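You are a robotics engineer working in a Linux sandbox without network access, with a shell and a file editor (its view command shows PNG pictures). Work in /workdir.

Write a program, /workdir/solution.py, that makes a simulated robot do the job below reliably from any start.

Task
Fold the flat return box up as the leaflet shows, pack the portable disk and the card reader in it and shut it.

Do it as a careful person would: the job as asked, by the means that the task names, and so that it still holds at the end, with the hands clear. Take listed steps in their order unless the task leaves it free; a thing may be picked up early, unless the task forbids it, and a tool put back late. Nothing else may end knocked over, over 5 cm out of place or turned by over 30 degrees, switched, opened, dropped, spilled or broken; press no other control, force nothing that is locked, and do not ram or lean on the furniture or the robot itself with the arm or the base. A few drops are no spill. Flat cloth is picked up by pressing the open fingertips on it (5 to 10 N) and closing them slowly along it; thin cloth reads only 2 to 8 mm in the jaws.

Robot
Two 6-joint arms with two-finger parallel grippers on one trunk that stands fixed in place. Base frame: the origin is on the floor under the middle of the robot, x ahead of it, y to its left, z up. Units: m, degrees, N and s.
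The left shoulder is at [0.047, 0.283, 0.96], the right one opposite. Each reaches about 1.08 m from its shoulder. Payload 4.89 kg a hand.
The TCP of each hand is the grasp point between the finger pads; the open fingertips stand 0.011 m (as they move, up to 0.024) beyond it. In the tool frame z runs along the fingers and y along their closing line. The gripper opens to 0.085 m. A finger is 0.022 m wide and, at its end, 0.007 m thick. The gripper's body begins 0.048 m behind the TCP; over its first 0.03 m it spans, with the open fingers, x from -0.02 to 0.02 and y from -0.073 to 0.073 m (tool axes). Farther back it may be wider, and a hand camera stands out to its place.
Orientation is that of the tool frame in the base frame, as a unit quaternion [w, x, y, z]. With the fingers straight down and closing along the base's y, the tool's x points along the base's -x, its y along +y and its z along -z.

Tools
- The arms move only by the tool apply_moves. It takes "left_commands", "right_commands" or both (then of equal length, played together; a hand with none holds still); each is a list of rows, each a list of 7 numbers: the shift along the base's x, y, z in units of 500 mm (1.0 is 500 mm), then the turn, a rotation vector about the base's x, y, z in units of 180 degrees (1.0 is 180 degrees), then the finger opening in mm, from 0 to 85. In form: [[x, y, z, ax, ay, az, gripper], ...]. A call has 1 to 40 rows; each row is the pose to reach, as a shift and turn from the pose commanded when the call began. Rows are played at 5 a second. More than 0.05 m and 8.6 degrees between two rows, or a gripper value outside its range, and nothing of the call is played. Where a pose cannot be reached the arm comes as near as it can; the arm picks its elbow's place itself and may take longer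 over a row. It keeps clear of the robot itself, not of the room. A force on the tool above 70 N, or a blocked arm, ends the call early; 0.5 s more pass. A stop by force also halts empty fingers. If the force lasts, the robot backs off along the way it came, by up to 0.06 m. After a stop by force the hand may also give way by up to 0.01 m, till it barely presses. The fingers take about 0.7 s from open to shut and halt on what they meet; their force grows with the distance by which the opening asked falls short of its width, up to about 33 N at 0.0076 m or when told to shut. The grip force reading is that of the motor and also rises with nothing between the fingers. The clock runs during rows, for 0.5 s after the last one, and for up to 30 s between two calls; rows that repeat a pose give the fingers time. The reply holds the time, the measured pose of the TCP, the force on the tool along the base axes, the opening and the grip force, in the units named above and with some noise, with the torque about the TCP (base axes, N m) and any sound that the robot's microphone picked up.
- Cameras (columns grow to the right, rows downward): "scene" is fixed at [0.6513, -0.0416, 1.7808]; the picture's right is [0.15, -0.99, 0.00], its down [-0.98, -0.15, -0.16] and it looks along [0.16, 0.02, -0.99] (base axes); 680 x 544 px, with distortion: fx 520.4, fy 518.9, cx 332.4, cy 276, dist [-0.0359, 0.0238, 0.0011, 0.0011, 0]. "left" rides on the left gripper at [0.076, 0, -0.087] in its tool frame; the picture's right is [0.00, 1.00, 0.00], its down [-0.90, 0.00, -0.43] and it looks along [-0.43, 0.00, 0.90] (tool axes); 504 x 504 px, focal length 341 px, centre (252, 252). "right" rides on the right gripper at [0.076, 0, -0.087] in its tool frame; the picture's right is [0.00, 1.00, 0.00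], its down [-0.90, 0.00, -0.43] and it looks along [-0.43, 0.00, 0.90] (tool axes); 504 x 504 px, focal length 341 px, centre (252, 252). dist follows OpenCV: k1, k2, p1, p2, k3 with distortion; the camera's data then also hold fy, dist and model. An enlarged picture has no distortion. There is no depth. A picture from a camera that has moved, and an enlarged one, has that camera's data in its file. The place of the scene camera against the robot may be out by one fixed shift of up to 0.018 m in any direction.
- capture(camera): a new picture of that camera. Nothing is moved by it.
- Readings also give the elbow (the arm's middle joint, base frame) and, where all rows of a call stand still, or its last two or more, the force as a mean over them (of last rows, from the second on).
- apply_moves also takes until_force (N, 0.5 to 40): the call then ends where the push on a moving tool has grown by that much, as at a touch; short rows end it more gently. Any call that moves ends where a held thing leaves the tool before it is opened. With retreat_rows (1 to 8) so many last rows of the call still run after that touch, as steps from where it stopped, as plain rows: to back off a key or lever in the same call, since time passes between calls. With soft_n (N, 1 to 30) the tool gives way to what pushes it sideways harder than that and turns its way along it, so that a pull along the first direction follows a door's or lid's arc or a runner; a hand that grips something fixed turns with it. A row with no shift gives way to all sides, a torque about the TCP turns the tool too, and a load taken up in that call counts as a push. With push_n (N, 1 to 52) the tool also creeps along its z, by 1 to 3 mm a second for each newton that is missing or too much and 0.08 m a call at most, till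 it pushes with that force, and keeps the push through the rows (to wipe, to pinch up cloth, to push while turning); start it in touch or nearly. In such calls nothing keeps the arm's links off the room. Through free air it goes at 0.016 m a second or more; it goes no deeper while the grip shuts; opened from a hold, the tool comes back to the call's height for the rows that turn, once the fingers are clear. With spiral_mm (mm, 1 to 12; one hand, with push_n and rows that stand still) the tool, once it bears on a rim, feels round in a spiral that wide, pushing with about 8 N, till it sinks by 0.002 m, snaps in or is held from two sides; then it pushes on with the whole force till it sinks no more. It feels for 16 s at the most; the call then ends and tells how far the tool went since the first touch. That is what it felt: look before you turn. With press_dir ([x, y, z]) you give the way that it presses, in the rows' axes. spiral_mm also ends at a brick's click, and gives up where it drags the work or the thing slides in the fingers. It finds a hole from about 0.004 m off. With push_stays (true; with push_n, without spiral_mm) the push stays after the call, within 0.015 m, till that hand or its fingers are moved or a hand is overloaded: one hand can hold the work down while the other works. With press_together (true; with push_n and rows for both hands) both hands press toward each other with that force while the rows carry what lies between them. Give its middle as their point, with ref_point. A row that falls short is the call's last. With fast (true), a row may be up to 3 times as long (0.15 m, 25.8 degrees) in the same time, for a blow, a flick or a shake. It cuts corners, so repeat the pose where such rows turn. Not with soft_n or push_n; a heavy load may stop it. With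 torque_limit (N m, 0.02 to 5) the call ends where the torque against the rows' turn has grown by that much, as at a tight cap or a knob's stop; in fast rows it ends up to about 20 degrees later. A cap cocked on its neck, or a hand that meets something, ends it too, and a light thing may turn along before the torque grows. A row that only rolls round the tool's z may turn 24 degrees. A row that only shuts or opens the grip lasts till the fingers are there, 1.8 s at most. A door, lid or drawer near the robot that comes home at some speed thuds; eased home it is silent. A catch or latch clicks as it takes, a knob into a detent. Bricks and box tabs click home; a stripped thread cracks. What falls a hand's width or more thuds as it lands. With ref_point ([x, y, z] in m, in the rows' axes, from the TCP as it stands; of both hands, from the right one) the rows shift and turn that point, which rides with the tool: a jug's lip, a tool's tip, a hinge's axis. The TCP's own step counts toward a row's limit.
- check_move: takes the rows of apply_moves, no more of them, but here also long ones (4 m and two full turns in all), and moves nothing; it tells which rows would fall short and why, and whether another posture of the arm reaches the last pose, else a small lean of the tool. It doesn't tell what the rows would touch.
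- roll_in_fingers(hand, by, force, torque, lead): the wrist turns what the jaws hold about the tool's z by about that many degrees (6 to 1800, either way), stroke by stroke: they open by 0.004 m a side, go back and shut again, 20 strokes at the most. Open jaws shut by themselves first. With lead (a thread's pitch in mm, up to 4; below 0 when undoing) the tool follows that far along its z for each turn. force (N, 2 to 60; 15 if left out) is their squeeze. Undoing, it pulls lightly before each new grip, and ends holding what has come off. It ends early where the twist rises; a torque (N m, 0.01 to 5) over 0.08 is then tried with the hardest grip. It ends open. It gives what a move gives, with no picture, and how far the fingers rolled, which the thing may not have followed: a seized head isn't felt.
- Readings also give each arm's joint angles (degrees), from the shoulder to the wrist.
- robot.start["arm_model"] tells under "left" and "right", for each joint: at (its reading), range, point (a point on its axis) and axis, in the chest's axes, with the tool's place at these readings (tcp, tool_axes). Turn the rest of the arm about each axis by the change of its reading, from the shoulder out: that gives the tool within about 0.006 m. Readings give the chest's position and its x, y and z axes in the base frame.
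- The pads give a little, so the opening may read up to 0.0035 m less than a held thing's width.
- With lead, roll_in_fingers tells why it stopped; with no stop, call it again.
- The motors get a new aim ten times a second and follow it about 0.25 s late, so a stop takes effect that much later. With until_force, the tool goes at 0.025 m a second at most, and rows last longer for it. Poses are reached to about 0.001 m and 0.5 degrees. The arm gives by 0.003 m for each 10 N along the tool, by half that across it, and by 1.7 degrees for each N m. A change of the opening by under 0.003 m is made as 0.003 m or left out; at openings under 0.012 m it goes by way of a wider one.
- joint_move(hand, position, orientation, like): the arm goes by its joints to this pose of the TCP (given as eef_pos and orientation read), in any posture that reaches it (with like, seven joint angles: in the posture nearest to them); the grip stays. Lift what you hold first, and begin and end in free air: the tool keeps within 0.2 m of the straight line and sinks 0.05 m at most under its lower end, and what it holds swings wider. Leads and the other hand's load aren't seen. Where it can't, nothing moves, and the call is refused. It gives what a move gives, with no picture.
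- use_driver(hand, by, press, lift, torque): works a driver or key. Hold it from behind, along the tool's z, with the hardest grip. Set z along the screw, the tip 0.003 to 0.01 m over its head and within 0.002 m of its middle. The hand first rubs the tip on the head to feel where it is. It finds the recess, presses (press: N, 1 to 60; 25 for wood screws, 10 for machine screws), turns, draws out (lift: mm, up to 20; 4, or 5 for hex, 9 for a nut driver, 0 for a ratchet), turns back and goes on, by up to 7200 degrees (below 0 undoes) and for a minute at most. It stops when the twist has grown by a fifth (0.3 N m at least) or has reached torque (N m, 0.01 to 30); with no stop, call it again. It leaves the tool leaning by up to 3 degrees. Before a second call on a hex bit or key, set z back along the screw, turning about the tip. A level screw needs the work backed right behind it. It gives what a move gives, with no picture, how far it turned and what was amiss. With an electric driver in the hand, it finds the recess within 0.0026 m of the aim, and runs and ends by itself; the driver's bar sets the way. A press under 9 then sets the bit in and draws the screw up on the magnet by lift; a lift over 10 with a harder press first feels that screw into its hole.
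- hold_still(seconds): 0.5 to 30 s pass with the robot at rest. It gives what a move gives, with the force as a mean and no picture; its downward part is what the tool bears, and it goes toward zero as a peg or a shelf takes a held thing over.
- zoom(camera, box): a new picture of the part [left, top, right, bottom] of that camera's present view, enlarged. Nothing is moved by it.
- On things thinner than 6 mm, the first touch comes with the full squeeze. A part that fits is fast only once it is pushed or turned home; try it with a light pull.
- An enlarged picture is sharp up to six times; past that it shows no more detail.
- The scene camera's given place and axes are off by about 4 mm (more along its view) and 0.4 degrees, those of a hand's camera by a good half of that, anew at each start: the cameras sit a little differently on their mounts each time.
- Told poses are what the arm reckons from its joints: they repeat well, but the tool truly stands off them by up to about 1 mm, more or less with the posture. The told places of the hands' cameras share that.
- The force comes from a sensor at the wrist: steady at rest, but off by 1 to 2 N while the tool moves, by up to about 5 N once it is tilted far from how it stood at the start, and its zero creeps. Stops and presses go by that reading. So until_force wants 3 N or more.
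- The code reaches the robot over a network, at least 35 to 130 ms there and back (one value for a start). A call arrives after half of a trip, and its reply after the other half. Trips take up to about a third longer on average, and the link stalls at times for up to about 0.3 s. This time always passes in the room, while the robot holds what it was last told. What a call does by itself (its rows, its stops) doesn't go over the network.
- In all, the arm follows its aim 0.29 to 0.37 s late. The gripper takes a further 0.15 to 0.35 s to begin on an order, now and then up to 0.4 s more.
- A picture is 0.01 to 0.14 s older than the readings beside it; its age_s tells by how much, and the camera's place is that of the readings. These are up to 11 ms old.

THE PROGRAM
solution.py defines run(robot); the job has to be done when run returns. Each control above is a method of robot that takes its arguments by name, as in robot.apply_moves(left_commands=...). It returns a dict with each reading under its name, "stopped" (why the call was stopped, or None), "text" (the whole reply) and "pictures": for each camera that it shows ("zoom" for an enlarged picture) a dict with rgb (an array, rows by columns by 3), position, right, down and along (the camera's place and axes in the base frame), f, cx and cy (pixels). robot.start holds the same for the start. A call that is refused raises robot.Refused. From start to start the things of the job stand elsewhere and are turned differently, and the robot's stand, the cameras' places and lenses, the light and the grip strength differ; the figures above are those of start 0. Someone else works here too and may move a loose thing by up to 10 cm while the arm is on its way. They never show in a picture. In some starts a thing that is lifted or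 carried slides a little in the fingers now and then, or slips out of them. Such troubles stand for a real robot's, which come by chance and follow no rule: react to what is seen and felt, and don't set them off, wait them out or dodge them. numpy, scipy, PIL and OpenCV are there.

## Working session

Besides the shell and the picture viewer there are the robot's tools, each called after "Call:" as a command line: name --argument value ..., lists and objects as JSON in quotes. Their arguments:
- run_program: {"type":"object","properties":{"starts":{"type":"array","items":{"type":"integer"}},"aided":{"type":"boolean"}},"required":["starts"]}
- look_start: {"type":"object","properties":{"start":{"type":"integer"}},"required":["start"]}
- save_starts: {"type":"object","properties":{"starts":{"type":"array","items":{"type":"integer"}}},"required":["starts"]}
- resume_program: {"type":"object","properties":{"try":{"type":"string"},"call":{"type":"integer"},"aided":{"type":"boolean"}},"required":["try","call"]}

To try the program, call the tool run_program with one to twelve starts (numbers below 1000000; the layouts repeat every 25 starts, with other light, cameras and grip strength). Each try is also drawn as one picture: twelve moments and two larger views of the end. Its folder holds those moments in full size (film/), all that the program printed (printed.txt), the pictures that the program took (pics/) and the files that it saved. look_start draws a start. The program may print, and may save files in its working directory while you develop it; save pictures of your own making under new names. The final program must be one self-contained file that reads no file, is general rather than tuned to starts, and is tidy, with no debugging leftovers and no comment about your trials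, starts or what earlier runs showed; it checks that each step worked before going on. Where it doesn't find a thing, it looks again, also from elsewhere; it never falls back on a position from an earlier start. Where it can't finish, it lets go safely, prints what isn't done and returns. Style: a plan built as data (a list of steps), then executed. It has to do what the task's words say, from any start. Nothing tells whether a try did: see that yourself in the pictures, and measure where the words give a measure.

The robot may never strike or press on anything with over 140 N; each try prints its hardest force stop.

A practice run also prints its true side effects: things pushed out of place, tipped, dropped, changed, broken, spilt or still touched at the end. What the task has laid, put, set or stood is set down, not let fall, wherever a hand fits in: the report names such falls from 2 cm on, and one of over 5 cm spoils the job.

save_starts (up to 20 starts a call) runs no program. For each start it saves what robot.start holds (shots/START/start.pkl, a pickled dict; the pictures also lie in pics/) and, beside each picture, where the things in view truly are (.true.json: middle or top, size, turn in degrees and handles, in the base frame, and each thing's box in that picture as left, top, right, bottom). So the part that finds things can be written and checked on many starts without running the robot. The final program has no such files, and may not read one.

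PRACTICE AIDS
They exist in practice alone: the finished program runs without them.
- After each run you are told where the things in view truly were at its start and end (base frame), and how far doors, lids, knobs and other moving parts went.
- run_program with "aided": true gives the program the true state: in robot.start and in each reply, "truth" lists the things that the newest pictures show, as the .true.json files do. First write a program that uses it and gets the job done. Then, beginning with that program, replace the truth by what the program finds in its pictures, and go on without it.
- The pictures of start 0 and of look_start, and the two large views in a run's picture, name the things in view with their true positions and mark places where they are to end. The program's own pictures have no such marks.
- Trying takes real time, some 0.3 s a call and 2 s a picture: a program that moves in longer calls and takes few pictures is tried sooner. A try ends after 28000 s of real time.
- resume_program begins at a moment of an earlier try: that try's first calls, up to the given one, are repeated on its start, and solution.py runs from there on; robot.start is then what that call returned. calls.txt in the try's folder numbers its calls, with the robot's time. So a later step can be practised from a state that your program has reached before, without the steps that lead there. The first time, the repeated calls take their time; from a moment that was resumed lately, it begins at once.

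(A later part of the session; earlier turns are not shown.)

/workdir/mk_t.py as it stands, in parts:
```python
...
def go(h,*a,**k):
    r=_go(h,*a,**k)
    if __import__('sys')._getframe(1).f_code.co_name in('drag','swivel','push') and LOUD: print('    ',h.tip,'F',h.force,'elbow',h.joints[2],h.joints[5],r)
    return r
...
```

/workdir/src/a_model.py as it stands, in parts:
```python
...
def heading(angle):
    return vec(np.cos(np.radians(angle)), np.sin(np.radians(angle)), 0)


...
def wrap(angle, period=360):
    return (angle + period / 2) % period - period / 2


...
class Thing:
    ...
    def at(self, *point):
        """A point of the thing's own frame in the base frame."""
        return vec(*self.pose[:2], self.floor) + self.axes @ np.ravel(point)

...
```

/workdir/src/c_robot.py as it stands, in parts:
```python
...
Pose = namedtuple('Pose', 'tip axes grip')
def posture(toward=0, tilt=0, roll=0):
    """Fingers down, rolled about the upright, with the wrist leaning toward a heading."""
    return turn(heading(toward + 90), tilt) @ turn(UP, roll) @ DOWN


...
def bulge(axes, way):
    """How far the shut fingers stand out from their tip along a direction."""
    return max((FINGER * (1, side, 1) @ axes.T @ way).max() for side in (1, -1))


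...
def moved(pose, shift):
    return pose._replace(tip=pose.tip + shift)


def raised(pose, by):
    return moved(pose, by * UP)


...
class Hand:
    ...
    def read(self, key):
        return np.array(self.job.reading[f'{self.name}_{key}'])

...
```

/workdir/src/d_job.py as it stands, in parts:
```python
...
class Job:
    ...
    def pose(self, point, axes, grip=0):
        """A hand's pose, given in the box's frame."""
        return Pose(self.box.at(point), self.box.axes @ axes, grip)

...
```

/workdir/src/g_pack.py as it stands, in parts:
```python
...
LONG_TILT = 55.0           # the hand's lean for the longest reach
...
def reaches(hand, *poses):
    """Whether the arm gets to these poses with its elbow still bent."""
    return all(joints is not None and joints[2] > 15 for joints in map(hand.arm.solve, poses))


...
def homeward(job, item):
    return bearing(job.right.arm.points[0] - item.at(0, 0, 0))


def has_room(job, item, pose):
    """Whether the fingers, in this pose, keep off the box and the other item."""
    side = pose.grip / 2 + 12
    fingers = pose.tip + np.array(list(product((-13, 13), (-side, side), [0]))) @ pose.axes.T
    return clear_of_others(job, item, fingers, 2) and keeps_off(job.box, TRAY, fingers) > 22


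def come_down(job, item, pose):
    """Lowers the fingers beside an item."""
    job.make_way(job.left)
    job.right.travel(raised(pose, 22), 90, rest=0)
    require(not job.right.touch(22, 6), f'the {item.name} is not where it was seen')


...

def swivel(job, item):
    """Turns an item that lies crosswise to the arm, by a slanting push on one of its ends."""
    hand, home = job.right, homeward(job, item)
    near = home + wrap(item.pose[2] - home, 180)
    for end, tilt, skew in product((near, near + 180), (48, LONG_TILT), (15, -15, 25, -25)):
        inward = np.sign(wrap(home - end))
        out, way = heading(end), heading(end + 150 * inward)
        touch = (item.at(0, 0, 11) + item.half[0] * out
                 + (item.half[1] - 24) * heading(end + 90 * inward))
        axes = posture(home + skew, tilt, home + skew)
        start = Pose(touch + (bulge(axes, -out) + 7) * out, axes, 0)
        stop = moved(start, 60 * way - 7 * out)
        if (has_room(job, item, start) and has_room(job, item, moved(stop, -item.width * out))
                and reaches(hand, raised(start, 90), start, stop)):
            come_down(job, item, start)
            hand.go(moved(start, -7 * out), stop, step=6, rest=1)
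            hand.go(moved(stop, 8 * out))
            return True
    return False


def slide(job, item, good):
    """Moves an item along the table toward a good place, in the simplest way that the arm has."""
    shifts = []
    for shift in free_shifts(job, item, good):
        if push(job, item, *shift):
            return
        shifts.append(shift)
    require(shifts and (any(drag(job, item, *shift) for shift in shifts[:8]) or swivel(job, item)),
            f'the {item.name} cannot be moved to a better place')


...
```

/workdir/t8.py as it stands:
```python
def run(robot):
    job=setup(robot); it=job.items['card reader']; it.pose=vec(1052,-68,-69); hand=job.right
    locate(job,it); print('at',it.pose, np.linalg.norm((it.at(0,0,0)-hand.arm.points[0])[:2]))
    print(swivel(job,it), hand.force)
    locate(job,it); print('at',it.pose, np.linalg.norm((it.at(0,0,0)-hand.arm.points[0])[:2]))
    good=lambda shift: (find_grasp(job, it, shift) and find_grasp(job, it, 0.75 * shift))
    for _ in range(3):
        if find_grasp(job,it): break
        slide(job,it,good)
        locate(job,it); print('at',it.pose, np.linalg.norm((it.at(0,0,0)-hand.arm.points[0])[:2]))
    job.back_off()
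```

Call:
resume_program --try "076_start6023" --call 252

```text
start 6023: the program ran to its end; ended at 709 s after 22 calls; force stops 0; side effects: none; picture: runs/081_start6023/film.png
truly, at the start (base frame, m): flat return box middle [0.78, 0.157, 0.741], turned 17.0 degrees; portable disk middle [0.759, -0.179, 0.748], turned -176.0 degrees; flat return box inside top [0.779, 0.159, 0.743], turned 17.0 degrees; card reader middle [1.009, -0.125, 0.748], turned -66.0 degrees; flat return box left lid wing middle [0.616, 0.32, 0.741], turned to 0.0 degrees (shut 90.0, open 0.0); flat return box left back ear middle [0.636, 0.22, 0.741], turned to 0.0 degrees (shut 90.0, open 0.0); flat return box lid middle [0.72, 0.349, 0.741], turned to 0.0 degrees (shut 90.0, open 0.0); flat return box lid flap middle [0.692, 0.438, 0.741], turned to 0.0 degrees (shut 90.0, open 0.0); flat return box back wall middle [0.749, 0.256, 0.741], turned to -0.0 degrees (shut 90.0, open 0.0); flat return box left side middle [0.667, 0.122, 0.741], turned to 0.0 degrees (shut 90.0, open 0.0); flat return box right lid wing middle [0.821, 0.384, 0.741], turned to 0.0 degrees (shut 90.0, open 0.0)
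truly, at the end (base frame, m): flat return box middle [0.743, 0.124, 0.741], turned 0.0 degrees; portable disk middle [0.791, 0.129, 0.751], turned 96.0 degrees; flat return box inside top [0.743, 0.126, 0.743], turned 0.0 degrees; card reader middle [0.982, -0.199, 0.748], turned -38.0 degrees; flat return box lid flap middle [0.741, 0.377, 0.85], turned to 63.6 degrees (shut 90.0, open 0.0); flat return box left lid wing middle [0.654, 0.306, 0.816], turned to 86.7 degrees (shut 90.0, open 0.0); flat return box lid middle [0.742, 0.313, 0.797], turned to -0.1 degrees (shut 90.0, open 0.0); flat return box right lid wing middle [0.83, 0.307, 0.816], turned to 87.0 degrees (shut 90.0, open 0.0); flat return box left back ear middle [0.68, 0.198, 0.768], turned to 88.1 degrees (shut 90.0, open 0.0); spindle platter middle [0.778, 0.73, 0.745], turned -90.0 degrees; flat return box back wall middle [0.742, 0.225, 0.753], turned to 26.2 degrees (shut 90.0, open 0.0); flat return box wall top middle [0.743, 0.051, 0.795], turned to 87.6 degrees (shut 90.0, open 0.0); flat return box front wall middle [0.743, 0.047, 0.768], turned to 89.5 degrees (shut 90.0, open 0.0); flat return box inner wall middle [0.743, 0.054, 0.769], turned to 91.7 degrees (shut 90.0, open 0.0); flat return box left side middle [0.651, 0.124, 0.768], turned to 89.8 degrees (shut 90.0, open 0.0); flat return box right back ear middle [0.805, 0.199, 0.768], turned to 88.4 degrees (shut 90.0, open 0.0)
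truly, parts that move: flat return box left lid wing turns from 90 (shut) to 0 (open) degrees: 0 at the start, 0 to 86.7 on the way, 86.7 at the end; flat return box left back ear turns from 90 (shut) to 0 (open) degrees: 0 at the start, 0 to 88.1 on the way, 88.1 at the end; flat return box lid turns from 90 (shut) to 0 (open) degrees: 0 at the start, -0.1 to 0 on the way, -0.1 at the end; flat return box lid flap turns from 90 (shut) to 0 (open) degrees: 0 at the start, 0 to 63.6 on the way, 63.6 at the end; flat return box back wall turns from 90 (shut) to 0 (open) degrees: -0 at the start, -0 to 26.2 on the way, 26.2 at the end; flat return box left side turns from 90 (shut) to 0 (open) degrees: 0 at the start, 0 to 89.8 on the way, 89.8 at the end; flat return box right lid wing turns from 90 (shut) to 0 (open) degrees: 0 at the start, 0 to 87 on the way, 87 at the end; flat return box wall top turns from 90 (shut) to 0 (open) degrees: 87.6 at the start, 87.6 to 87.6 on the way, 87.6 at the end
at [1052.2  -68.1  -68.9] 1052.7310500633027
     [1025.2  -76.3  751.9] F [-0.9 -1.9  0. ] elbow 43.2 160.6 False
     [1022.5  -69.   751.7] F [-0.4 -2.5 -0.1] elbow 43.5 161.0 False
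True [-0.4 -2.5 -0.1]
at [1070.5 -106.3  -44.8] 1058.044244934389
     [ 960.7 -179.6  751.9] F [ 1.8 -0.2  4. ] elbow 64.9 -163.8 False
at [ 981.2 -201.6  -38.4] 946.7543894308717
```

```bash
cd /workdir && python3 - <<'EOF'
s=open('src/g_pack.py').read()
a=s.index('def swivel'); b=s.index('def slide')
new='''def swivel(job, item):
    """Turns an item that lies crosswise to the arm, by a slanting push on one of its ends."""
    hand, home = job.right, homeward(job, item)
    near = home + wrap(item.pose[2] - home, 180)
    for end, inset, skew in product((near, near + 180), (24, 12), (15, -15, 25, -25)):
        inward = np.sign(wrap(home - end))
        out, across, way = (heading(end + angle * inward) for angle in (0, 90, 150))
        touch = item.at(0, 0, 11) + item.half[0] * out + (item.half[1] - inset) * across
        axes = posture(home + skew, LONG_TILT, home + skew)
        meet = Pose(touch + bulge(axes, -out) * out, axes, 0)
        start, stop = moved(meet, 7 * out), moved(meet, (24 + 1.5 * inset) * way)
        if (has_room(job, item, start) and has_room(job, item, moved(stop, -2 * item.half[0] * out))
                and reaches(hand, raised(start, 90), start, stop)):
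            come_down(job, item, start)
            hand.go(meet, stop, step=6, rest=1)
            hand.go(moved(stop, 8 * out))
            return True
    return False


'''
open('src/g_pack.py','w').write(s[:a]+new+s[b:])
EOF
sed -i 's/it.pose=vec(1052,-68,-69)/it.pose=vec(1075,-46,-44)/' t8.py; python3 mk_t.py t8.py; awk 'length>100' src/g_pack.py
```

```text
(no output)
```

Call:
resume_program --try "076_start6023" --call 280

```text
start 6023: the program crashed; ended at 808 s after 17 calls; force stops 0; side effects: none; picture: runs/082_start6023/film.png
truly, at the start (base frame, m): flat return box middle [0.78, 0.157, 0.741], turned 17.0 degrees; portable disk middle [0.759, -0.179, 0.748], turned -176.0 degrees; flat return box inside top [0.779, 0.159, 0.743], turned 17.0 degrees; card reader middle [1.009, -0.125, 0.748], turned -66.0 degrees; flat return box left lid wing middle [0.616, 0.32, 0.741], turned to 0.0 degrees (shut 90.0, open 0.0); flat return box left back ear middle [0.636, 0.22, 0.741], turned to 0.0 degrees (shut 90.0, open 0.0); flat return box lid middle [0.72, 0.349, 0.741], turned to 0.0 degrees (shut 90.0, open 0.0); flat return box lid flap middle [0.692, 0.438, 0.741], turned to 0.0 degrees (shut 90.0, open 0.0); flat return box back wall middle [0.749, 0.256, 0.741], turned to -0.0 degrees (shut 90.0, open 0.0); flat return box left side middle [0.667, 0.122, 0.741], turned to 0.0 degrees (shut 90.0, open 0.0); flat return box right lid wing middle [0.821, 0.384, 0.741], turned to 0.0 degrees (shut 90.0, open 0.0)
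truly, at the end (base frame, m): flat return box middle [0.743, 0.124, 0.741], turned 0.0 degrees; portable disk middle [0.791, 0.129, 0.751], turned 96.0 degrees; flat return box inside top [0.743, 0.126, 0.743], turned 0.0 degrees; card reader middle [1.128, -0.083, 0.748], turned -10.0 degrees; flat return box lid flap middle [0.741, 0.377, 0.85], turned to 63.6 degrees (shut 90.0, open 0.0); flat return box left lid wing middle [0.654, 0.306, 0.816], turned to 86.7 degrees (shut 90.0, open 0.0); flat return box lid middle [0.742, 0.313, 0.797], turned to -0.1 degrees (shut 90.0, open 0.0); flat return box wall top middle [0.743, 0.051, 0.795], turned to 87.6 degrees (shut 90.0, open 0.0); flat return box front wall middle [0.743, 0.047, 0.768], turned to 89.5 degrees (shut 90.0, open 0.0); flat return box inner wall middle [0.743, 0.054, 0.769], turned to 91.7 degrees (shut 90.0, open 0.0); flat return box right side middle [0.835, 0.125, 0.768], turned to 89.1 degrees (shut 90.0, open 0.0); laser pickup middle [0.678, 0.75, 0.745], turned -80.0 degrees; flat return box right lid wing middle [0.83, 0.307, 0.816], turned to 87.0 degrees (shut 90.0, open 0.0); flat return box left back ear middle [0.68, 0.198, 0.768], turned to 88.1 degrees (shut 90.0, open 0.0); spindle platter middle [0.778, 0.73, 0.745], turned -90.0 degrees; flat return box back wall middle [0.742, 0.225, 0.753], turned to 26.2 degrees (shut 90.0, open 0.0)
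truly, parts that move: flat return box left lid wing turns from 90 (shut) to 0 (open) degrees: 0 at the start, 0 to 86.7 on the way, 86.7 at the end; flat return box left back ear turns from 90 (shut) to 0 (open) degrees: 0 at the start, 0 to 88.1 on the way, 88.1 at the end; flat return box lid turns from 90 (shut) to 0 (open) degrees: 0 at the start, -0.1 to 0 on the way, -0.1 at the end; flat return box lid flap turns from 90 (shut) to 0 (open) degrees: 0 at the start, 0 to 63.6 on the way, 63.6 at the end; flat return box back wall turns from 90 (shut) to 0 (open) degrees: -0 at the start, -0 to 26.2 on the way, 26.2 at the end; flat return box left side turns from 90 (shut) to 0 (open) degrees: 0 at the start, 0 to 89.8 on the way, 89.8 at the end; flat return box right lid wing turns from 90 (shut) to 0 (open) degrees: 0 at the start, 0 to 87 on the way, 87 at the end; flat return box wall top turns from 90 (shut) to 0 (open) degrees: 87.6 at the start, 87.6 to 87.6 on the way, 87.6 at the end
at [1074.9  -48.2  -43.7] 1080.8007002624574
     [1055.9  -68.9  751.1] F [-1.3 -2.2  0. ] elbow 31.3 162.6 False
     [1050.2  -64.1  750.7] F [-0.7 -2.3  0. ] elbow 33.4 162.8 False
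True [-0.7 -2.3  0. ]
at [1106.   -74.5  -24.5] 1101.5438606605433
     [1080.8  -97.2  751. ] F [-0.9 -1.9 -0.2] elbow 22.4 162.5 False
     [1073.7  -93.6  750.7] F [-0.5 -2.2  0.3] elbow 26.4 162.7 False
at [1129.1  -85.1  -10. ] 1120.2908948732465
Traceback (most recent call last):
  File "solution.py", line 1613, in run
    slide(job,it,good)
    ~~~~~^^^^^^^^^^^^^
  File "solution.py", line 1403, in slide
    require(shifts and (any(drag(job, item, *shift) for shift in shifts[:8]) or swivel(job, item)),
    ~~~~~~~^^^^^^^^^^^^^^^^^^^^^^^^^^^^^^^^^^^^^^^^^^^^^^^^^^^^^^^^^^^^^^^^^^^^^^^^^^^^^^^^^^^^^^^^
  File "solution.py", line 24, in require
    raise Trouble(trouble)
<run_path>.Trouble: the card reader cannot be moved to a better place
```

```bash
cd /workdir && python3 build.py final && awk 'length>100' solution.py; diff solution.py solution_071.py; python3 -m pyflakes solution.py 2>/dev/null; cat col.py | head -30
```

```text
1377c1377
<     """Turns an item that lies crosswise to the arm, by a slanting push on one of its ends."""
---
>     """Turns an item that lies crosswise to the arm, by a push on its far end."""
1379,1383c1379,1382
<     near = home + wrap(item.pose[2] - home, 180)
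<     for end, inset, skew in product((near, near + 180), (24, 12), (15, -15, 25, -25)):
<         inward = np.sign(wrap(home - end))
<         out, across, way = (heading(end + angle * inward) for angle in (0, 90, 150))
<         touch = item.at(0, 0, 11) + item.half[0] * out + (item.half[1] - inset) * across
---
>     far = home + wrap(item.pose[2] - home, 180) + 180
>     outward = heading(far + 90 * np.sign(wrap(home + 180 - far)))
>     touch = item.at(0, 0, 11) + (item.half[0] - 10) * heading(far) - item.half[1] * outward
>     for length, skew in product((30, 20), (-15, 15, -25, 25)):
1385,1387c1384,1386
<         meet = Pose(touch + bulge(axes, -out) * out, axes, 0)
<         start, stop = moved(meet, 7 * out), moved(meet, (24 + 1.5 * inset) * way)
<         if (has_room(job, item, start) and has_room(job, item, moved(stop, -2 * item.half[0] * out))
---
>         start, stop = (Pose(touch + (by - bulge(axes, outward)) * outward, axes, 0)
>                        for by in (-8, length))
>         if (has_room(job, item, start) and has_room(job, item, moved(stop, item.width * outward))
1390,1391c1389,1390
<             hand.go(meet, stop, step=6, rest=1)
<             hand.go(moved(stop, 8 * out))
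---
>             hand.go(stop, step=8, rest=1)
>             hand.go(start)
import glob,json,sys
from PIL import Image
exec(''.join(open(f).read() for f in sorted(glob.glob('src/*.py'))))
np.set_printoptions(precision=2,suppress=True,linewidth=200)
def load(f,mounts=None):
    cam=f[:-4].split('_')[-1]
    d=json.load(open(f[:-4]+'.json')); d['rgb']=np.array(Image.open(f).convert('RGB')); v=View(cam,d,mounts or {c:np.zeros(6) for c in MOUNT_DOUBT}); v.rgb=d['rgb']; return v
```

Call:
run_program --starts '[6023,8000,8002,8003,8005,8007,8009,8012,8014,8016,8019,8023]'

```text
start 6023: the program ran to its end; ended at 705 s after 280 calls; force stops 0; side effects: none; picture: runs/083_start6023/film.png
truly, at the start (base frame, m): flat return box middle [0.78, 0.157, 0.741], turned 17.0 degrees; portable disk middle [0.759, -0.179, 0.748], turned -176.0 degrees; flat return box inside top [0.779, 0.159, 0.743], turned 17.0 degrees; card reader middle [1.009, -0.125, 0.748], turned -66.0 degrees; flat return box left lid wing middle [0.616, 0.32, 0.741], turned to 0.0 degrees (shut 90.0, open 0.0); flat return box left back ear middle [0.636, 0.22, 0.741], turned to 0.0 degrees (shut 90.0, open 0.0); flat return box lid middle [0.72, 0.349, 0.741], turned to 0.0 degrees (shut 90.0, open 0.0); flat return box lid flap middle [0.692, 0.438, 0.741], turned to 0.0 degrees (shut 90.0, open 0.0); flat return box back wall middle [0.749, 0.256, 0.741], turned to -0.0 degrees (shut 90.0, open 0.0); flat return box left side middle [0.667, 0.122, 0.741], turned to 0.0 degrees (shut 90.0, open 0.0); flat return box right lid wing middle [0.821, 0.384, 0.741], turned to 0.0 degrees (shut 90.0, open 0.0)
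truly, at the end (base frame, m): flat return box middle [0.745, 0.125, 0.741], turned 0.0 degrees; portable disk middle [0.793, 0.128, 0.751], turned 94.0 degrees; flat return box inside top [0.745, 0.126, 0.743], turned 0.0 degrees; card reader middle [0.721, 0.127, 0.751], turned -90.0 degrees; flat return box left back ear middle [0.682, 0.198, 0.768], turned to 89.9 degrees (shut 90.0, open 0.0); spindle platter middle [0.778, 0.73, 0.745], turned -90.0 degrees; flat return box left front ear middle [0.683, 0.051, 0.768], turned to 89.6 degrees (shut 90.0, open 0.0); flat return box wall top middle [0.745, 0.051, 0.795], turned to 88.2 degrees (shut 90.0, open 0.0); flat return box back wall middle [0.745, 0.202, 0.768], turned to 89.3 degrees (shut 90.0, open 0.0); flat return box front wall middle [0.745, 0.048, 0.768], turned to 89.5 degrees (shut 90.0, open 0.0); flat return box inner wall middle [0.745, 0.055, 0.769], turned to 91.0 degrees (shut 90.0, open 0.0); flat return box lid flap middle [0.745, 0.059, 0.768], turned to 87.8 degrees (shut 90.0, open 0.0); flat return box left lid wing middle [0.657, 0.127, 0.772], turned to 88.0 degrees (shut 90.0, open 0.0); flat return box left side middle [0.653, 0.124, 0.768], turned to 89.4 degrees (shut 90.0, open 0.0)
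truly, parts that move: flat return box left lid wing turns from 90 (shut) to 0 (open) degrees: 0 at the start, 0 to 166.6 on the way, 88 at the end; flat return box left back ear turns from 90 (shut) to 0 (open) degrees: 0 at the start, -78.8 to 90.1 on the way, 89.9 at the end; flat return box lid turns from 90 (shut) to 0 (open) degrees: 0 at the start, -0.2 to 92.3 on the way, 92.3 at the end; flat return box lid flap turns from 90 (shut) to 0 (open) degrees: 0 at the start, 0 to 129 on the way, 87.8 at the end; flat return box back wall turns from 90 (shut) to 0 (open) degrees: -0 at the start, -1.1 to 90.5 on the way, 89.3 at the end; flat return box left side turns from 90 (shut) to 0 (open) degrees: 0 at the start, 0 to 161.8 on the way, 89.4 at the end; flat return box right lid wing turns from 90 (shut) to 0 (open) degrees: 0 at the start, 0 to 166.1 on the way, 88 at the end; flat return box right back ear turns from 90 (shut) to 0 (open) degrees: 0 at the start, -78.2 to 90.1 on the way, 90 at the end
Done.

start 8000: the program ran to its end; ended at 726 s after 271 calls; force stops 0; side effects: none; picture: runs/083_start8000/film.png
truly, at the start (base frame, m): flat return box middle [0.816, 0.13, 0.741], turned -15.0 degrees; portable disk middle [0.735, -0.142, 0.748], turned -48.0 degrees; flat return box inside top [0.817, 0.132, 0.743], turned -15.0 degrees; card reader middle [0.958, -0.103, 0.748], turned 66.0 degrees; flat return box left back ear middle [0.728, 0.259, 0.741], turned to 0.0 degrees (shut 90.0, open 0.0); flat return box left lid wing middle [0.765, 0.355, 0.741], turned to 0.0 degrees (shut 90.0, open 0.0); flat return box left side middle [0.702, 0.16, 0.741], turned to -0.0 degrees (shut 90.0, open 0.0); flat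 return box lid middle [0.868, 0.325, 0.741], turned to 0.0 degrees (shut 90.0, open 0.0); flat return box back wall middle [0.843, 0.23, 0.741], turned to -0.0 degrees (shut 90.0, open 0.0); flat return box lid flap middle [0.891, 0.415, 0.741], turned to 0.0 degrees (shut 90.0, open 0.0); flat return box left front ear middle [0.676, 0.061, 0.741], turned to -0.0 degrees (shut 90.0, open 0.0); flat return box right lid wing middle [0.972, 0.301, 0.741], turned to 0.0 degrees (shut 90.0, open 0.0); flat return box front wall middle [0.79, 0.03, 0.741], turned to -0.0 degrees (shut 90.0, open 0.0); flat return box inner wall middle [0.775, -0.027, 0.741], turned to -0.0 degrees (shut 90.0, open 0.0); flat return box right back ear middle [0.957, 0.199, 0.741], turned to 0.0 degrees (shut 90.0, open 0.0)
truly, at the end (base frame, m): flat return box middle [0.769, 0.125, 0.741], turned 0.0 degrees; portable disk middle [0.817, 0.127, 0.751], turned -88.0 degrees; flat return box inside top [0.769, 0.126, 0.743], turned 0.0 degrees; card reader middle [0.745, 0.127, 0.751], turned 90.0 degrees; laser pickup middle [0.728, 0.75, 0.745], turned -80.0 degrees; flat return box left back ear middle [0.706, 0.198, 0.768], turned to 89.7 degrees (shut 90.0, open 0.0); flat return box left front ear middle [0.706, 0.051, 0.768], turned to 89.6 degrees (shut 90.0, open 0.0); flat return box wall top middle [0.769, 0.051, 0.795], turned to 86.5 degrees (shut 90.0, open 0.0); flat return box back wall middle [0.769, 0.201, 0.768], turned to 90.2 degrees (shut 90.0, open 0.0); spindle platter middle [0.828, 0.73, 0.745], turned -90.0 degrees; flat return box front wall middle [0.769, 0.048, 0.768], turned to 89.5 degrees (shut 90.0, open 0.0); flat return box inner wall middle [0.769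, 0.055, 0.769], turned to 92.7 degrees (shut 90.0, open 0.0); flat return box lid flap middle [0.769, 0.058, 0.768], turned to 88.6 degrees (shut 90.0, open 0.0)
truly, parts that move: flat return box left back ear turns from 90 (shut) to 0 (open) degrees: 0 at the start, -78.8 to 90.1 on the way, 89.7 at the end; flat return box left lid wing turns from 90 (shut) to 0 (open) degrees: 0 at the start, 0 to 165.9 on the way, 88 at the end; flat return box left side turns from 90 (shut) to 0 (open) degrees: -0 at the start, -0 to 161.7 on the way, 89.4 at the end; flat return box lid turns from 90 (shut) to 0 (open) degrees: 0 at the start, -0.2 to 91.7 on the way, 91.7 at the end; flat return box back wall turns from 90 (shut) to 0 (open) degrees: -0 at the start, -1.1 to 90.5 on the way, 90.2 at the end; flat return box lid flap turns from 90 (shut) to 0 (open) degrees: 0 at the start, 0 to 130.6 on the way, 88.6 at the end; flat return box left front ear turns from 90 (shut) to 0 (open) degrees: -0 at the start, -78.8 to 90.1 on the way, 89.6 at the end; flat return box right lid wing turns from 90 (shut) to 0 (open) degrees: 0 at the start, 0 to 168.2 on the way, 88.6 at the end
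Done.

start 8002: the program ran to its end; ended at 697 s after 275 calls; force stops 0; side effects: none; picture: runs/083_start8002/film.png
truly, at the start (base frame, m): flat return box middle [0.764, 0.176, 0.741], turned -10.0 degrees; portable disk middle [0.844, -0.197, 0.748], turned -48.0 degrees; flat return box inside top [0.765, 0.178, 0.743], turned -10.0 degrees; card reader middle [0.714, -0.075, 0.748], turned -108.0 degrees; flat return box left lid wing middle [0.693, 0.396, 0.741], turned to 0.0 degrees (shut 90.0, open 0.0); flat return box left back ear middle [0.665, 0.297, 0.741], turned to 0.0 degrees (shut 90.0, open 0.0); flat return box lid middle [0.799, 0.374, 0.741], turned to 0.0 degrees (shut 90.0, open 0.0); flat return box lid flap middle [0.814, 0.466, 0.741], turned to 0.0 degrees (shut 90.0, open 0.0); flat return box back wall middle [0.782, 0.278, 0.741], turned to -0.0 degrees (shut 90.0, open 0.0); flat return box left side middle [0.648, 0.196, 0.741], turned to -0.0 degrees (shut 90.0, open 0.0); flat return box right lid wing middle [0.905, 0.359, 0.741], turned to 0.0 degrees (shut 90.0, open 0.0); flat return box right back ear middle [0.898, 0.257, 0.741], turned to 0.0 degrees (shut 90.0, open 0.0); flat return box left front ear middle [0.631, 0.095, 0.741], turned to -0.0 degrees (shut 90.0, open 0.0); flat return box right side middle [0.881, 0.156, 0.741], turned to -0.0 degrees (shut 90.0, open 0.0); flat return box inner wall middle [0.737, 0.016, 0.741], turned to -0.0 degrees (shut 90.0, open 0.0); flat return box front wall middle [0.747, 0.074, 0.741], turned to -0.0 degrees (shut 90.0, open 0.0)
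truly, at the end (base frame, m): flat return box middle [0.744, 0.125, 0.741], turned 0.0 degrees; portable disk middle [0.792, 0.129, 0.751], turned -85.0 degrees; flat return box inside top [0.744, 0.126, 0.743], turned 0.0 degrees; card reader middle [0.719, 0.127, 0.751], turned 90.0 degrees; laser pickup middle [0.678, 0.75, 0.745], turned -80.0 degrees; flat return box left back ear middle [0.681, 0.198, 0.768], turned to 89.5 degrees (shut 90.0, open 0.0); flat return box left front ear middle [0.681, 0.051, 0.768], turned to 89.6 degrees (shut 90.0, open 0.0); spindle platter middle [0.778, 0.73, 0.745], turned -90.0 degrees; flat return box wall top middle [0.743, 0.051, 0.795], turned to 87.8 degrees (shut 90.0, open 0.0); flat return box back wall middle [0.744, 0.202, 0.768], turned to 88.8 degrees (shut 90.0, open 0.0); flat return box front wall middle [0.743, 0.048, 0.768], turned to 89.5 degrees (shut 90.0, open 0.0); flat return box inner wall middle [0.743, 0.055, 0.769], turned to 91.4 degrees (shut 90.0, open 0.0); flat return box lid flap middle [0.743, 0.059, 0.768], turned to 87.1 degrees (shut 90.0, open 0.0); flat return box left lid wing middle [0.656, 0.128, 0.772], turned to 88.0 degrees (shut 90.0, open 0.0); flat return box left side middle [0.652, 0.125, 0.768], turned to 89.7 degrees (shut 90.0, open 0.0)
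truly, parts that move: flat return box left lid wing turns from 90 (shut) to 0 (open) degrees: 0 at the start, 0 to 165.8 on the way, 88 at the end; flat return box left back ear turns from 90 (shut) to 0 (open) degrees: 0 at the start, -78.9 to 90.1 on the way, 89.5 at the end; flat return box lid turns from 90 (shut) to 0 (open) degrees: 0 at the start, -0.2 to 92.9 on the way, 92.9 at the end; flat return box lid flap turns from 90 (shut) to 0 (open) degrees: 0 at the start, 0 to 129.1 on the way, 87.1 at the end; flat return box back wall turns from 90 (shut) to 0 (open) degrees: -0 at the start, -1.2 to 90.5 on the way, 88.8 at the end; flat return box left side turns from 90 (shut) to 0 (open) degrees: -0 at the start, -0 to 161.8 on the way, 89.7 at the end; flat return box right lid wing turns from 90 (shut) to 0 (open) degrees: 0 at the start, 0 to 166.8 on the way, 88 at the end; flat return box right back ear turns from 90 (shut) to 0 (open) degrees: 0 at the start, -78.2 to 90.1 on the way, 89.5 at the end
Done.

start 8003: the program ran to its end; ended at 719 s after 273 calls; force stops 0; side effects: none; picture: runs/083_start8003/film.png
truly, at the start (base frame, m): flat return box middle [0.776, 0.139, 0.741], turned -5.0 degrees; portable disk middle [0.687, -0.129, 0.748], turned -137.0 degrees; flat return box inside top [0.776, 0.141, 0.743], turned -5.0 degrees; card reader middle [0.783, -0.176, 0.748], turned -90.0 degrees; flat return box left back ear middle [0.668, 0.252, 0.741], turned to 0.0 degrees (shut 90.0, open 0.0); flat return box left lid wing middle [0.688, 0.352, 0.741], turned to 0.0 degrees (shut 90.0, open 0.0); flat return box left side middle [0.659, 0.15, 0.741], turned to 0.0 degrees (shut 90.0, open 0.0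); flat return box back wall middle [0.786, 0.242, 0.741], turned to -0.0 degrees (shut 90.0, open 0.0); flat return box lid middle [0.794, 0.34, 0.741], turned to 0.0 degrees (shut 90.0, open 0.0); flat return box left front ear middle [0.65, 0.048, 0.741], turned to -0.0 degrees (shut 90.0, open 0.0); flat return box lid flap middle [0.803, 0.433, 0.741], turned to 0.0 degrees (shut 90.0, open 0.0); flat return box front wall middle [0.767, 0.036, 0.741], turned to -0.0 degrees (shut 90.0, open 0.0); flat return box right back ear middle [0.903, 0.231, 0.741], turned to 0.0 degrees (shut 90.0, open 0.0); flat return box inner wall middle [0.762, -0.023, 0.741], turned to -0.0 degrees (shut 90.0, open 0.0); flat return box right lid wing middle [0.901, 0.333, 0.741], turned to 0.0 degrees (shut 90.0, open 0.0); flat return box wall top middle [0.764, 0.007, 0.741], turned to -0.0 degrees (shut 90.0, open 0.0)
truly, at the end (base frame, m): flat return box middle [0.744, 0.125, 0.741], turned 0.0 degrees; portable disk middle [0.791, 0.127, 0.751], turned 95.0 degrees; flat return box inside top [0.744, 0.126, 0.743], turned 0.0 degrees; card reader middle [0.72, 0.127, 0.751], turned -90.0 degrees; laser pickup middle [0.678, 0.75, 0.745], turned -80.0 degrees; flat return box left back ear middle [0.681, 0.198, 0.768], turned to 89.8 degrees (shut 90.0, open 0.0); spindle platter middle [0.778, 0.73, 0.745], turned -90.0 degrees; flat return box left front ear middle [0.681, 0.051, 0.768], turned to 89.6 degrees (shut 90.0, open 0.0); flat return box wall top middle [0.744, 0.051, 0.795], turned to 86.4 degrees (shut 90.0, open 0.0); flat return box back wall middle [0.744, 0.201, 0.768], turned to 90.3 degrees (shut 90.0, open 0.0); flat return box front wall middle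 [0.744, 0.048, 0.768], turned to 89.5 degrees (shut 90.0, open 0.0); flat return box inner wall middle [0.744, 0.055, 0.769], turned to 92.8 degrees (shut 90.0, open 0.0); flat return box lid flap middle [0.744, 0.058, 0.768], turned to 88.7 degrees (shut 90.0, open 0.0); flat return box left lid wing middle [0.656, 0.126, 0.772], turned to 88.0 degrees (shut 90.0, open 0.0); flat return box left side middle [0.652, 0.124, 0.768], turned to 89.4 degrees (shut 90.0, open 0.0); flat return box right back ear middle [0.806, 0.198, 0.768], turned to 89.8 degrees (shut 90.0, open 0.0)
truly, parts that move: flat return box left back ear turns from 90 (shut) to 0 (open) degrees: 0 at the start, -78.8 to 90.1 on the way, 89.8 at the end; flat return box left lid wing turns from 90 (shut) to 0 (open) degrees: 0 at the start, 0 to 165.6 on the way, 88 at the end; flat return box left side turns from 90 (shut) to 0 (open) degrees: 0 at the start, 0 to 161.9 on the way, 89.4 at the end; flat return box back wall turns from 90 (shut) to 0 (open) degrees: -0 at the start, -1.1 to 90.5 on the way, 90.3 at the end; flat return box lid turns from 90 (shut) to 0 (open) degrees: 0 at the start, -0.2 to 91.6 on the way, 91.6 at the end; flat return box left front ear turns from 90 (shut) to 0 (open) degrees: -0 at the start, -78.9 to 90 on the way, 89.6 at the end; flat return box lid flap turns from 90 (shut) to 0 (open) degrees: 0 at the start, 0 to 130.4 on the way, 88.7 at the end; flat return box front wall turns from 90 (shut) to 0 (open) degrees: -0 at the start, -0 to 90.6 on the way, 89.5 at the end
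Done.

start 8005: the program ran to its end; ended at 717 s after 276 calls; force stops 0; side effects: none; picture: runs/083_start8005/film.png
truly, at the start (base frame, m): flat return box middle [0.839, 0.11, 0.741], turned 26.0 degrees; portable disk middle [0.703, -0.127, 0.748], turned -49.0 degrees; flat return box inside top [0.838, 0.112, 0.743], turned 26.0 degrees; card reader middle [0.882, -0.159, 0.748], turned -65.0 degrees; flat return box left lid wing middle [0.653, 0.247, 0.741], turned to 0.0 degrees (shut 90.0, open 0.0); flat return box left back ear middle [0.688, 0.151, 0.741], turned to 0.0 degrees (shut 90.0, open 0.0); flat return box left front ear middle [0.777, -0.034, 0.741], turned to -0.0 degrees (shut 90.0, open 0.0); flat return box lid middle [0.751, 0.291, 0.741], turned to 0.0 degrees (shut 90.0, open 0.0); flat return box lid flap middle [0.71, 0.375, 0.741], turned to 0.0 degrees (shut 90.0, open 0.0); flat return box back wall middle [0.794, 0.203, 0.741], turned to -0.0 degrees (shut 90.0, open 0.0); flat return box left side middle [0.732, 0.058, 0.741], turned to -0.0 degrees (shut 90.0, open 0.0); flat return box right lid wing middle [0.846, 0.341, 0.741], turned to 0.0 degrees (shut 90.0, open 0.0)
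truly, at the end (base frame, m): flat return box middle [0.744, 0.125, 0.741], turned 0.0 degrees; portable disk middle [0.792, 0.129, 0.751], turned -83.0 degrees; flat return box inside top [0.744, 0.127, 0.743], turned 0.0 degrees; card reader middle [0.72, 0.127, 0.751], turned -90.0 degrees; flat return box left back ear middle [0.681, 0.199, 0.768], turned to 89.8 degrees (shut 90.0, open 0.0); flat return box left front ear middle [0.682, 0.052, 0.768], turned to 89.6 degrees (shut 90.0, open 0.0); flat return box wall top middle [0.744, 0.052, 0.795], turned to 87.3 degrees (shut 90.0, open 0.0); flat return box back wall middle [0.744, 0.202, 0.768], turned to 90.3 degrees (shut 90.0, open 0.0); flat return box front wall middle [0.744, 0.049, 0.768], turned to 89.5 degrees (shut 90.0, open 0.0); flat return box inner wall middle [0.744, 0.056, 0.769], turned to 91.9 degrees (shut 90.0, open 0.0); flat return box lid flap middle [0.744, 0.059, 0.769], turned to 89.4 degrees (shut 90.0, open 0.0); spindle platter middle [0.778, 0.78, 0.745], turned -90.0 degrees; flat return box left lid wing middle [0.656, 0.127, 0.773], turned to 88.0 degrees (shut 90.0, open 0.0); flat return box left side middle [0.652, 0.125, 0.768], turned to 89.4 degrees (shut 90.0, open 0.0); flat return box right back ear middle [0.806, 0.199, 0.768], turned to 89.8 degrees (shut 90.0, open 0.0)
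truly, parts that move: flat return box left lid wing turns from 90 (shut) to 0 (open) degrees: 0 at the start, 0 to 165.8 on the way, 88 at the end; flat return box left back ear turns from 90 (shut) to 0 (open) degrees: 0 at the start, -78.6 to 90.1 on the way, 89.8 at the end; flat return box left front ear turns from 90 (shut) to 0 (open) degrees: -0 at the start, -78.6 to 90.6 on the way, 89.6 at the end; flat return box lid turns from 90 (shut) to 0 (open) degrees: 0 at the start, -0.2 to 90.9 on the way, 90.9 at the end; flat return box lid flap turns from 90 (shut) to 0 (open) degrees: 0 at the start, 0 to 130.7 on the way, 89.4 at the end; flat return box back wall turns from 90 (shut) to 0 (open) degrees: -0 at the start, -1.1 to 90.5 on the way, 90.3 at the end; flat return box left side turns from 90 (shut) to 0 (open) degrees: -0 at the start, -0 to 161.3 on the way, 89.4 at the end; flat return box right lid wing turns from 90 (shut) to 0 (open) degrees: 0 at the start, 0 to 167.4 on the way, 88 at the end
Done.

start 8007: the program ran to its end; ended at 732 s after 280 calls; force stops 0; side effects: none; picture: runs/083_start8007/film.png
truly, at the start (base frame, m): flat return box middle [0.826, 0.149, 0.741], turned -15.0 degrees; portable disk middle [0.833, -0.213, 0.748], turned 141.0 degrees; flat return box inside top [0.827, 0.151, 0.743], turned -15.0 degrees; card reader middle [0.96, -0.09, 0.748], turned 83.0 degrees; flat return box left side middle [0.712, 0.179, 0.741], turned to -0.0 degrees (shut 90.0, open 0.0); flat return box left back ear middle [0.738, 0.278, 0.741], turned to 0.0 degrees (shut 90.0, open 0.0); flat return box left front ear middle [0.686, 0.08, 0.741], turned to -0.0 degrees (shut 90.0, open 0.0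); flat return box left lid wing middle [0.775, 0.374, 0.741], turned to 0.0 degrees (shut 90.0, open 0.0); flat return box back wall middle [0.852, 0.249, 0.741], turned to -0.0 degrees (shut 90.0, open 0.0); flat return box front wall middle [0.8, 0.049, 0.741], turned to -0.0 degrees (shut 90.0, open 0.0); flat return box lid middle [0.877, 0.344, 0.741], turned to 0.0 degrees (shut 90.0, open 0.0); flat return box wall top middle [0.792, 0.02, 0.741], turned to -0.0 degrees (shut 90.0, open 0.0); flat return box inner wall middle [0.785, -0.008, 0.741], turned to -0.0 degrees (shut 90.0, open 0.0); flat return box right side middle [0.94, 0.119, 0.741], turned to -0.0 degrees (shut 90.0, open 0.0); flat return box right back ear middle [0.966, 0.218, 0.741], turned to 0.0 degrees (shut 90.0, open 0.0); flat return box lid flap middle [0.901, 0.434, 0.741], turned to 0.0 degrees (shut 90.0, open 0.0)
truly, at the end (base frame, m): flat return box middle [0.768, 0.124, 0.741], turned 0.0 degrees; portable disk middle [0.815, 0.127, 0.751], turned -84.0 degrees; flat return box inside top [0.768, 0.126, 0.743], turned 0.0 degrees; card reader middle [0.743, 0.126, 0.751], turned 90.0 degrees; flat return box left back ear middle [0.705, 0.197, 0.768], turned to 89.8 degrees (shut 90.0, open 0.0); flat return box left front ear middle [0.706, 0.051, 0.768], turned to 89.6 degrees (shut 90.0, open 0.0); flat return box wall top middle [0.768, 0.051, 0.795], turned to 86.8 degrees (shut 90.0, open 0.0); flat return box back wall middle [0.768, 0.201, 0.768], turned to 90.3 degrees (shut 90.0, open 0.0); spindle platter middle [0.828, 0.73, 0.745], turned -90.0 degrees; flat return box front wall middle [0.768, 0.047, 0.768], turned to 89.5 degrees (shut 90.0, open 0.0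); flat return box inner wall middle [0.768, 0.055, 0.769], turned to 92.4 degrees (shut 90.0, open 0.0); flat return box lid flap middle [0.768, 0.058, 0.769], turned to 89.4 degrees (shut 90.0, open 0.0)
truly, parts that move: flat return box left side turns from 90 (shut) to 0 (open) degrees: -0 at the start, -0 to 161.8 on the way, 89.6 at the end; flat return box left back ear turns from 90 (shut) to 0 (open) degrees: 0 at the start, -78.8 to 90.1 on the way, 89.8 at the end; flat return box left front ear turns from 90 (shut) to 0 (open) degrees: -0 at the start, -78.8 to 90.1 on the way, 89.6 at the end; flat return box left lid wing turns from 90 (shut) to 0 (open) degrees: 0 at the start, 0 to 166.2 on the way, 88 at the end; flat return box back wall turns from 90 (shut) to 0 (open) degrees: -0 at the start, -0.9 to 90.5 on the way, 90.3 at the end; flat return box front wall turns from 90 (shut) to 0 (open) degrees: -0 at the start, -0 to 90.5 on the way, 89.5 at the end; flat return box lid turns from 90 (shut) to 0 (open) degrees: 0 at the start, -0.2 to 90.9 on the way, 90.9 at the end; flat return box wall top turns from 90 (shut) to 0 (open) degrees: -0 at the start, -0 to 88.5 on the way, 86.8 at the end
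Done.

start 8009: the program ran to its end; ended at 735 s after 281 calls; force stops 0; side effects: none; picture: runs/083_start8009/film.png
truly, at the start (base frame, m): flat return box middle [0.827, 0.224, 0.741], turned -2.0 degrees; portable disk middle [0.829, -0.18, 0.748], turned -21.0 degrees; flat return box inside top [0.827, 0.226, 0.743], turned -2.0 degrees; card reader middle [0.813, -0.044, 0.748], turned -60.0 degrees; flat return box left lid wing middle [0.726, 0.432, 0.741], turned to 0.0 degrees (shut 90.0, open 0.0); flat return box left back ear middle [0.712, 0.33, 0.741], turned to 0.0 degrees (shut 90.0, open 0.0); flat return box lid middle [0.833, 0.425, 0.741], turned to 0.0 degrees (shut 90.0, open 0.0); flat return box lid flap middle [0.836, 0.519, 0.741], turned to 0.0 degrees (shut 90.0, open 0.0); flat return box inner wall middle [0.822, 0.061, 0.741], turned to -0.0 degrees (shut 90.0, open 0.0); flat return box back wall middle [0.83, 0.327, 0.741], turned to -0.0 degrees (shut 90.0, open 0.0); flat return box left front ear middle [0.706, 0.125, 0.741], turned to -0.0 degrees (shut 90.0, open 0.0); flat return box left side middle [0.709, 0.228, 0.741], turned to 0.0 degrees (shut 90.0, open 0.0); flat return box wall top middle [0.823, 0.091, 0.741], turned to -0.0 degrees (shut 90.0, open 0.0); flat return box front wall middle [0.824, 0.121, 0.741], turned to -0.0 degrees (shut 90.0, open 0.0); flat return box right lid wing middle [0.941, 0.425, 0.741], turned to 0.0 degrees (shut 90.0, open 0.0)
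truly, at the end (base frame, m): flat return box middle [0.769, 0.124, 0.741], turned 0.0 degrees; portable disk middle [0.818, 0.125, 0.751], turned -87.0 degrees; flat return box inside top [0.769, 0.125, 0.743], turned 0.0 degrees; card reader middle [0.744, 0.126, 0.751], turned -90.0 degrees; flat return box left back ear middle [0.707, 0.197, 0.768], turned to 89.6 degrees (shut 90.0, open 0.0); flat return box left front ear middle [0.706, 0.051, 0.768], turned to 89.6 degrees (shut 90.0, open 0.0); flat return box wall top middle [0.769, 0.05, 0.795], turned to 87.1 degrees (shut 90.0, open 0.0); flat return box back wall middle [0.77, 0.2, 0.768], turned to 89.8 degrees (shut 90.0, open 0.0); flat return box front wall middle [0.769, 0.047, 0.768], turned to 89.5 degrees (shut 90.0, open 0.0); flat return box inner wall middle [0.769, 0.054, 0.769], turned to 92.1 degrees (shut 90.0, open 0.0); flat return box lid flap middle [0.769, 0.057, 0.77], turned to 88.8 degrees (shut 90.0, open 0.0)
truly, parts that move: flat return box left lid wing turns from 90 (shut) to 0 (open) degrees: 0 at the start, 0 to 166.2 on the way, 88 at the end; flat return box left back ear turns from 90 (shut) to 0 (open) degrees: 0 at the start, -78.8 to 90.1 on the way, 89.6 at the end; flat return box lid turns from 90 (shut) to 0 (open) degrees: 0 at the start, -0.2 to 91.3 on the way, 91.3 at the end; flat return box lid flap turns from 90 (shut) to 0 (open) degrees: 0 at the start, 0 to 130.2 on the way, 88.8 at the end; flat return box inner wall turns from 90 (shut) to 0 (open) degrees: -0 at the start, -0.3 to 124.4 on the way, 92.1 at the end; flat return box back wall turns from 90 (shut) to 0 (open) degrees: -0 at the start, -1.1 to 90.5 on the way, 89.8 at the end; flat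 return box left front ear turns from 90 (shut) to 0 (open) degrees: -0 at the start, -78.8 to 90.3 on the way, 89.6 at the end; flat return box left side turns from 90 (shut) to 0 (open) degrees: 0 at the start, 0 to 161.7 on the way, 89.5 at the end
Done.

start 8012: the program ran to its end; ended at 724 s after 275 calls; force stops 0; side effects: none; picture: runs/083_start8012/film.png
truly, at the start (base frame, m): flat return box middle [0.824, 0.169, 0.741], turned 7.0 degrees; portable disk middle [0.7, -0.188, 0.748], turned 78.0 degrees; flat return box inside top [0.824, 0.171, 0.743], turned 7.0 degrees; card reader middle [0.891, -0.192, 0.748], turned 177.0 degrees; flat return box left lid wing middle [0.693, 0.358, 0.741], turned to 0.0 degrees (shut 90.0, open 0.0); flat return box left back ear middle [0.695, 0.256, 0.741], turned to 0.0 degrees (shut 90.0, open 0.0); flat return box lid middle [0.799, 0.369, 0.741], turned to 0.0 degrees (shut 90.0, open 0.0); flat return box lid flap middle [0.788, 0.461, 0.741], turned to 0.0 degrees (shut 90.0, open 0.0); flat return box back wall middle [0.812, 0.271, 0.741], turned to -0.0 degrees (shut 90.0, open 0.0); flat return box left side middle [0.707, 0.154, 0.741], turned to -0.0 degrees (shut 90.0, open 0.0); flat return box right lid wing middle [0.905, 0.385, 0.741], turned to 0.0 degrees (shut 90.0, open 0.0); flat return box right back ear middle [0.929, 0.285, 0.741], turned to 0.0 degrees (shut 90.0, open 0.0); flat return box left front ear middle [0.72, 0.052, 0.741], turned to -0.0 degrees (shut 90.0, open 0.0); flat return box right side middle [0.942, 0.184, 0.741], turned to -0.0 degrees (shut 90.0, open 0.0); flat return box front wall middle [0.837, 0.066, 0.741], turned to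 -0.0 degrees (shut 90.0, open 0.0); flat return box inner wall middle [0.845, 0.008, 0.741], turned to -0.0 degrees (shut 90.0, open 0.0)
truly, at the end (base frame, m): flat return box middle [0.743, 0.124, 0.741], turned 0.0 degrees; portable disk middle [0.79, 0.129, 0.751], turned -86.0 degrees; flat return box inside top [0.743, 0.126, 0.743], turned 0.0 degrees; card reader middle [0.719, 0.128, 0.751], turned -90.0 degrees; flat return box left back ear middle [0.681, 0.198, 0.768], turned to 89.6 degrees (shut 90.0, open 0.0); flat return box left front ear middle [0.681, 0.051, 0.768], turned to 89.6 degrees (shut 90.0, open 0.0); laser pickup middle [0.678, 0.8, 0.745], turned -80.0 degrees; flat return box wall top middle [0.743, 0.051, 0.795], turned to 87.2 degrees (shut 90.0, open 0.0); flat return box back wall middle [0.744, 0.201, 0.768], turned to 89.2 degrees (shut 90.0, open 0.0); flat return box front wall middle [0.743, 0.047, 0.768], turned to 89.5 degrees (shut 90.0, open 0.0); flat return box inner wall middle [0.743, 0.055, 0.769], turned to 92.0 degrees (shut 90.0, open 0.0); flat return box lid flap middle [0.743, 0.058, 0.769], turned to 87.9 degrees (shut 90.0, open 0.0); spindle platter middle [0.778, 0.78, 0.745], turned -90.0 degrees; flat return box left lid wing middle [0.656, 0.127, 0.772], turned to 88.0 degrees (shut 90.0, open 0.0); flat return box left side middle [0.652, 0.124, 0.768], turned to 89.6 degrees (shut 90.0, open 0.0)
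truly, parts that move: flat return box left lid wing turns from 90 (shut) to 0 (open) degrees: 0 at the start, 0 to 165.3 on the way, 88 at the end; flat return box left back ear turns from 90 (shut) to 0 (open) degrees: 0 at the start, -78.8 to 90.1 on the way, 89.6 at the end; flat return box lid turns from 90 (shut) to 0 (open) degrees: 0 at the start, -0.2 to 92.2 on the way, 92.2 at the end; flat return box lid flap turns from 90 (shut) to 0 (open) degrees: 0 at the start, 0 to 129 on the way, 87.9 at the end; flat return box back wall turns from 90 (shut) to 0 (open) degrees: -0 at the start, -1.2 to 90.5 on the way, 89.2 at the end; flat return box left side turns from 90 (shut) to 0 (open) degrees: -0 at the start, -0 to 161.6 on the way, 89.6 at the end; flat return box right lid wing turns from 90 (shut) to 0 (open) degrees: 0 at the start, 0 to 168 on the way, 88.1 at the end; flat return box right back ear turns from 90 (shut) to 0 (open) degrees: 0 at the start, -77.9 to 90.1 on the way, 89.6 at the end
Done.

start 8014: the program ran to its end; ended at 777 s after 284 calls; force stops 0; side effects: none; picture: runs/083_start8014/film.png
truly, at the start (base frame, m): flat return box middle [0.762, 0.154, 0.741], turned -165.0 degrees; portable disk middle [0.688, -0.199, 0.748], turned -72.0 degrees; flat return box inside top [0.762, 0.152, 0.743], turned -165.0 degrees; card reader middle [0.89, -0.234, 0.748], turned 159.0 degrees; flat return box right front ear middle [0.621, 0.221, 0.741], turned to -0.0 degrees (shut 90.0, open 0.0); flat return box right side middle [0.648, 0.122, 0.741], turned to 0.0 degrees (shut 90.0, open 0.0); flat return box front wall middle [0.734, 0.253, 0.741], turned to -0.0 degrees (shut 90.0, open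 0.0); flat return box wall top middle [0.726, 0.282, 0.741], turned to -0.0 degrees (shut 90.0, open 0.0); flat return box inner wall middle [0.719, 0.311, 0.741], turned to -0.0 degrees (shut 90.0, open 0.0); flat return box right back ear middle [0.675, 0.024, 0.741], turned to 0.0 degrees (shut 90.0, open 0.0); flat return box back wall middle [0.789, 0.054, 0.741], turned to -0.0 degrees (shut 90.0, open 0.0); flat return box left front ear middle [0.848, 0.284, 0.741], turned to -0.0 degrees (shut 90.0, open 0.0); flat return box left side middle [0.876, 0.185, 0.741], turned to -0.0 degrees (shut 90.0, open 0.0); flat return box right lid wing middle [0.713, -0.072, 0.741], turned to 0.0 degrees (shut 90.0, open 0.0); flat return box left back ear middle [0.903, 0.087, 0.741], turned to 0.0 degrees (shut 90.0, open 0.0); flat return box lid middle [0.816, -0.04, 0.741], turned to 0.0 degrees (shut 90.0, open 0.0)
truly, at the end (base frame, m): flat return box middle [0.742, 0.123, 0.741], turned 0.0 degrees; portable disk middle [0.79, 0.128, 0.751], turned -84.0 degrees; flat return box inside top [0.742, 0.125, 0.743], turned 0.0 degrees; card reader middle [0.719, 0.125, 0.751], turned -90.0 degrees; laser pickup middle [0.678, 0.7, 0.745], turned -80.0 degrees; spindle platter middle [0.778, 0.68, 0.745], turned -90.0 degrees; flat return box left back ear middle [0.68, 0.197, 0.768], turned to 89.8 degrees (shut 90.0, open 0.0); flat return box left front ear middle [0.68, 0.05, 0.768], turned to 89.6 degrees (shut 90.0, open 0.0); flat return box wall top middle [0.742, 0.05, 0.795], turned to 86.9 degrees (shut 90.0, open 0.0); flat return box back wall middle [0.742, 0.2, 0.768], turned to 90.2 degrees (shut 90.0, open 0.0); flat return box front wall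 middle [0.742, 0.046, 0.768], turned to 89.5 degrees (shut 90.0, open 0.0); flat return box inner wall middle [0.742, 0.054, 0.769], turned to 92.3 degrees (shut 90.0, open 0.0); flat return box lid flap middle [0.742, 0.057, 0.769], turned to 89.0 degrees (shut 90.0, open 0.0); flat return box left lid wing middle [0.655, 0.125, 0.772], turned to 88.0 degrees (shut 90.0, open 0.0); flat return box left side middle [0.651, 0.123, 0.768], turned to 89.6 degrees (shut 90.0, open 0.0)
truly, parts that move: flat return box right front ear turns from 90 (shut) to 0 (open) degrees: -0 at the start, -78.9 to 90.1 on the way, 89.6 at the end; flat return box right side turns from 90 (shut) to 0 (open) degrees: 0 at the start, 0 to 161.7 on the way, 89.4 at the end; flat return box front wall turns from 90 (shut) to 0 (open) degrees: -0 at the start, -0 to 90.6 on the way, 89.5 at the end; flat return box wall top turns from 90 (shut) to 0 (open) degrees: -0 at the start, -0 to 88.6 on the way, 86.9 at the end; flat return box inner wall turns from 90 (shut) to 0 (open) degrees: -0 at the start, -0.1 to 126.4 on the way, 92.3 at the end; flat return box right back ear turns from 90 (shut) to 0 (open) degrees: 0 at the start, -78.9 to 90.1 on the way, 89.8 at the end; flat return box back wall turns from 90 (shut) to 0 (open) degrees: -0 at the start, -1.2 to 90.5 on the way, 90.2 at the end; flat return box left front ear turns from 90 (shut) to 0 (open) degrees: -0 at the start, -78.9 to 90.1 on the way, 89.6 at the end
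Done.

start 8016: the program ran to its end; ended at 720 s after 285 calls; force stops 0; side effects: none; picture: runs/083_start8016/film.png
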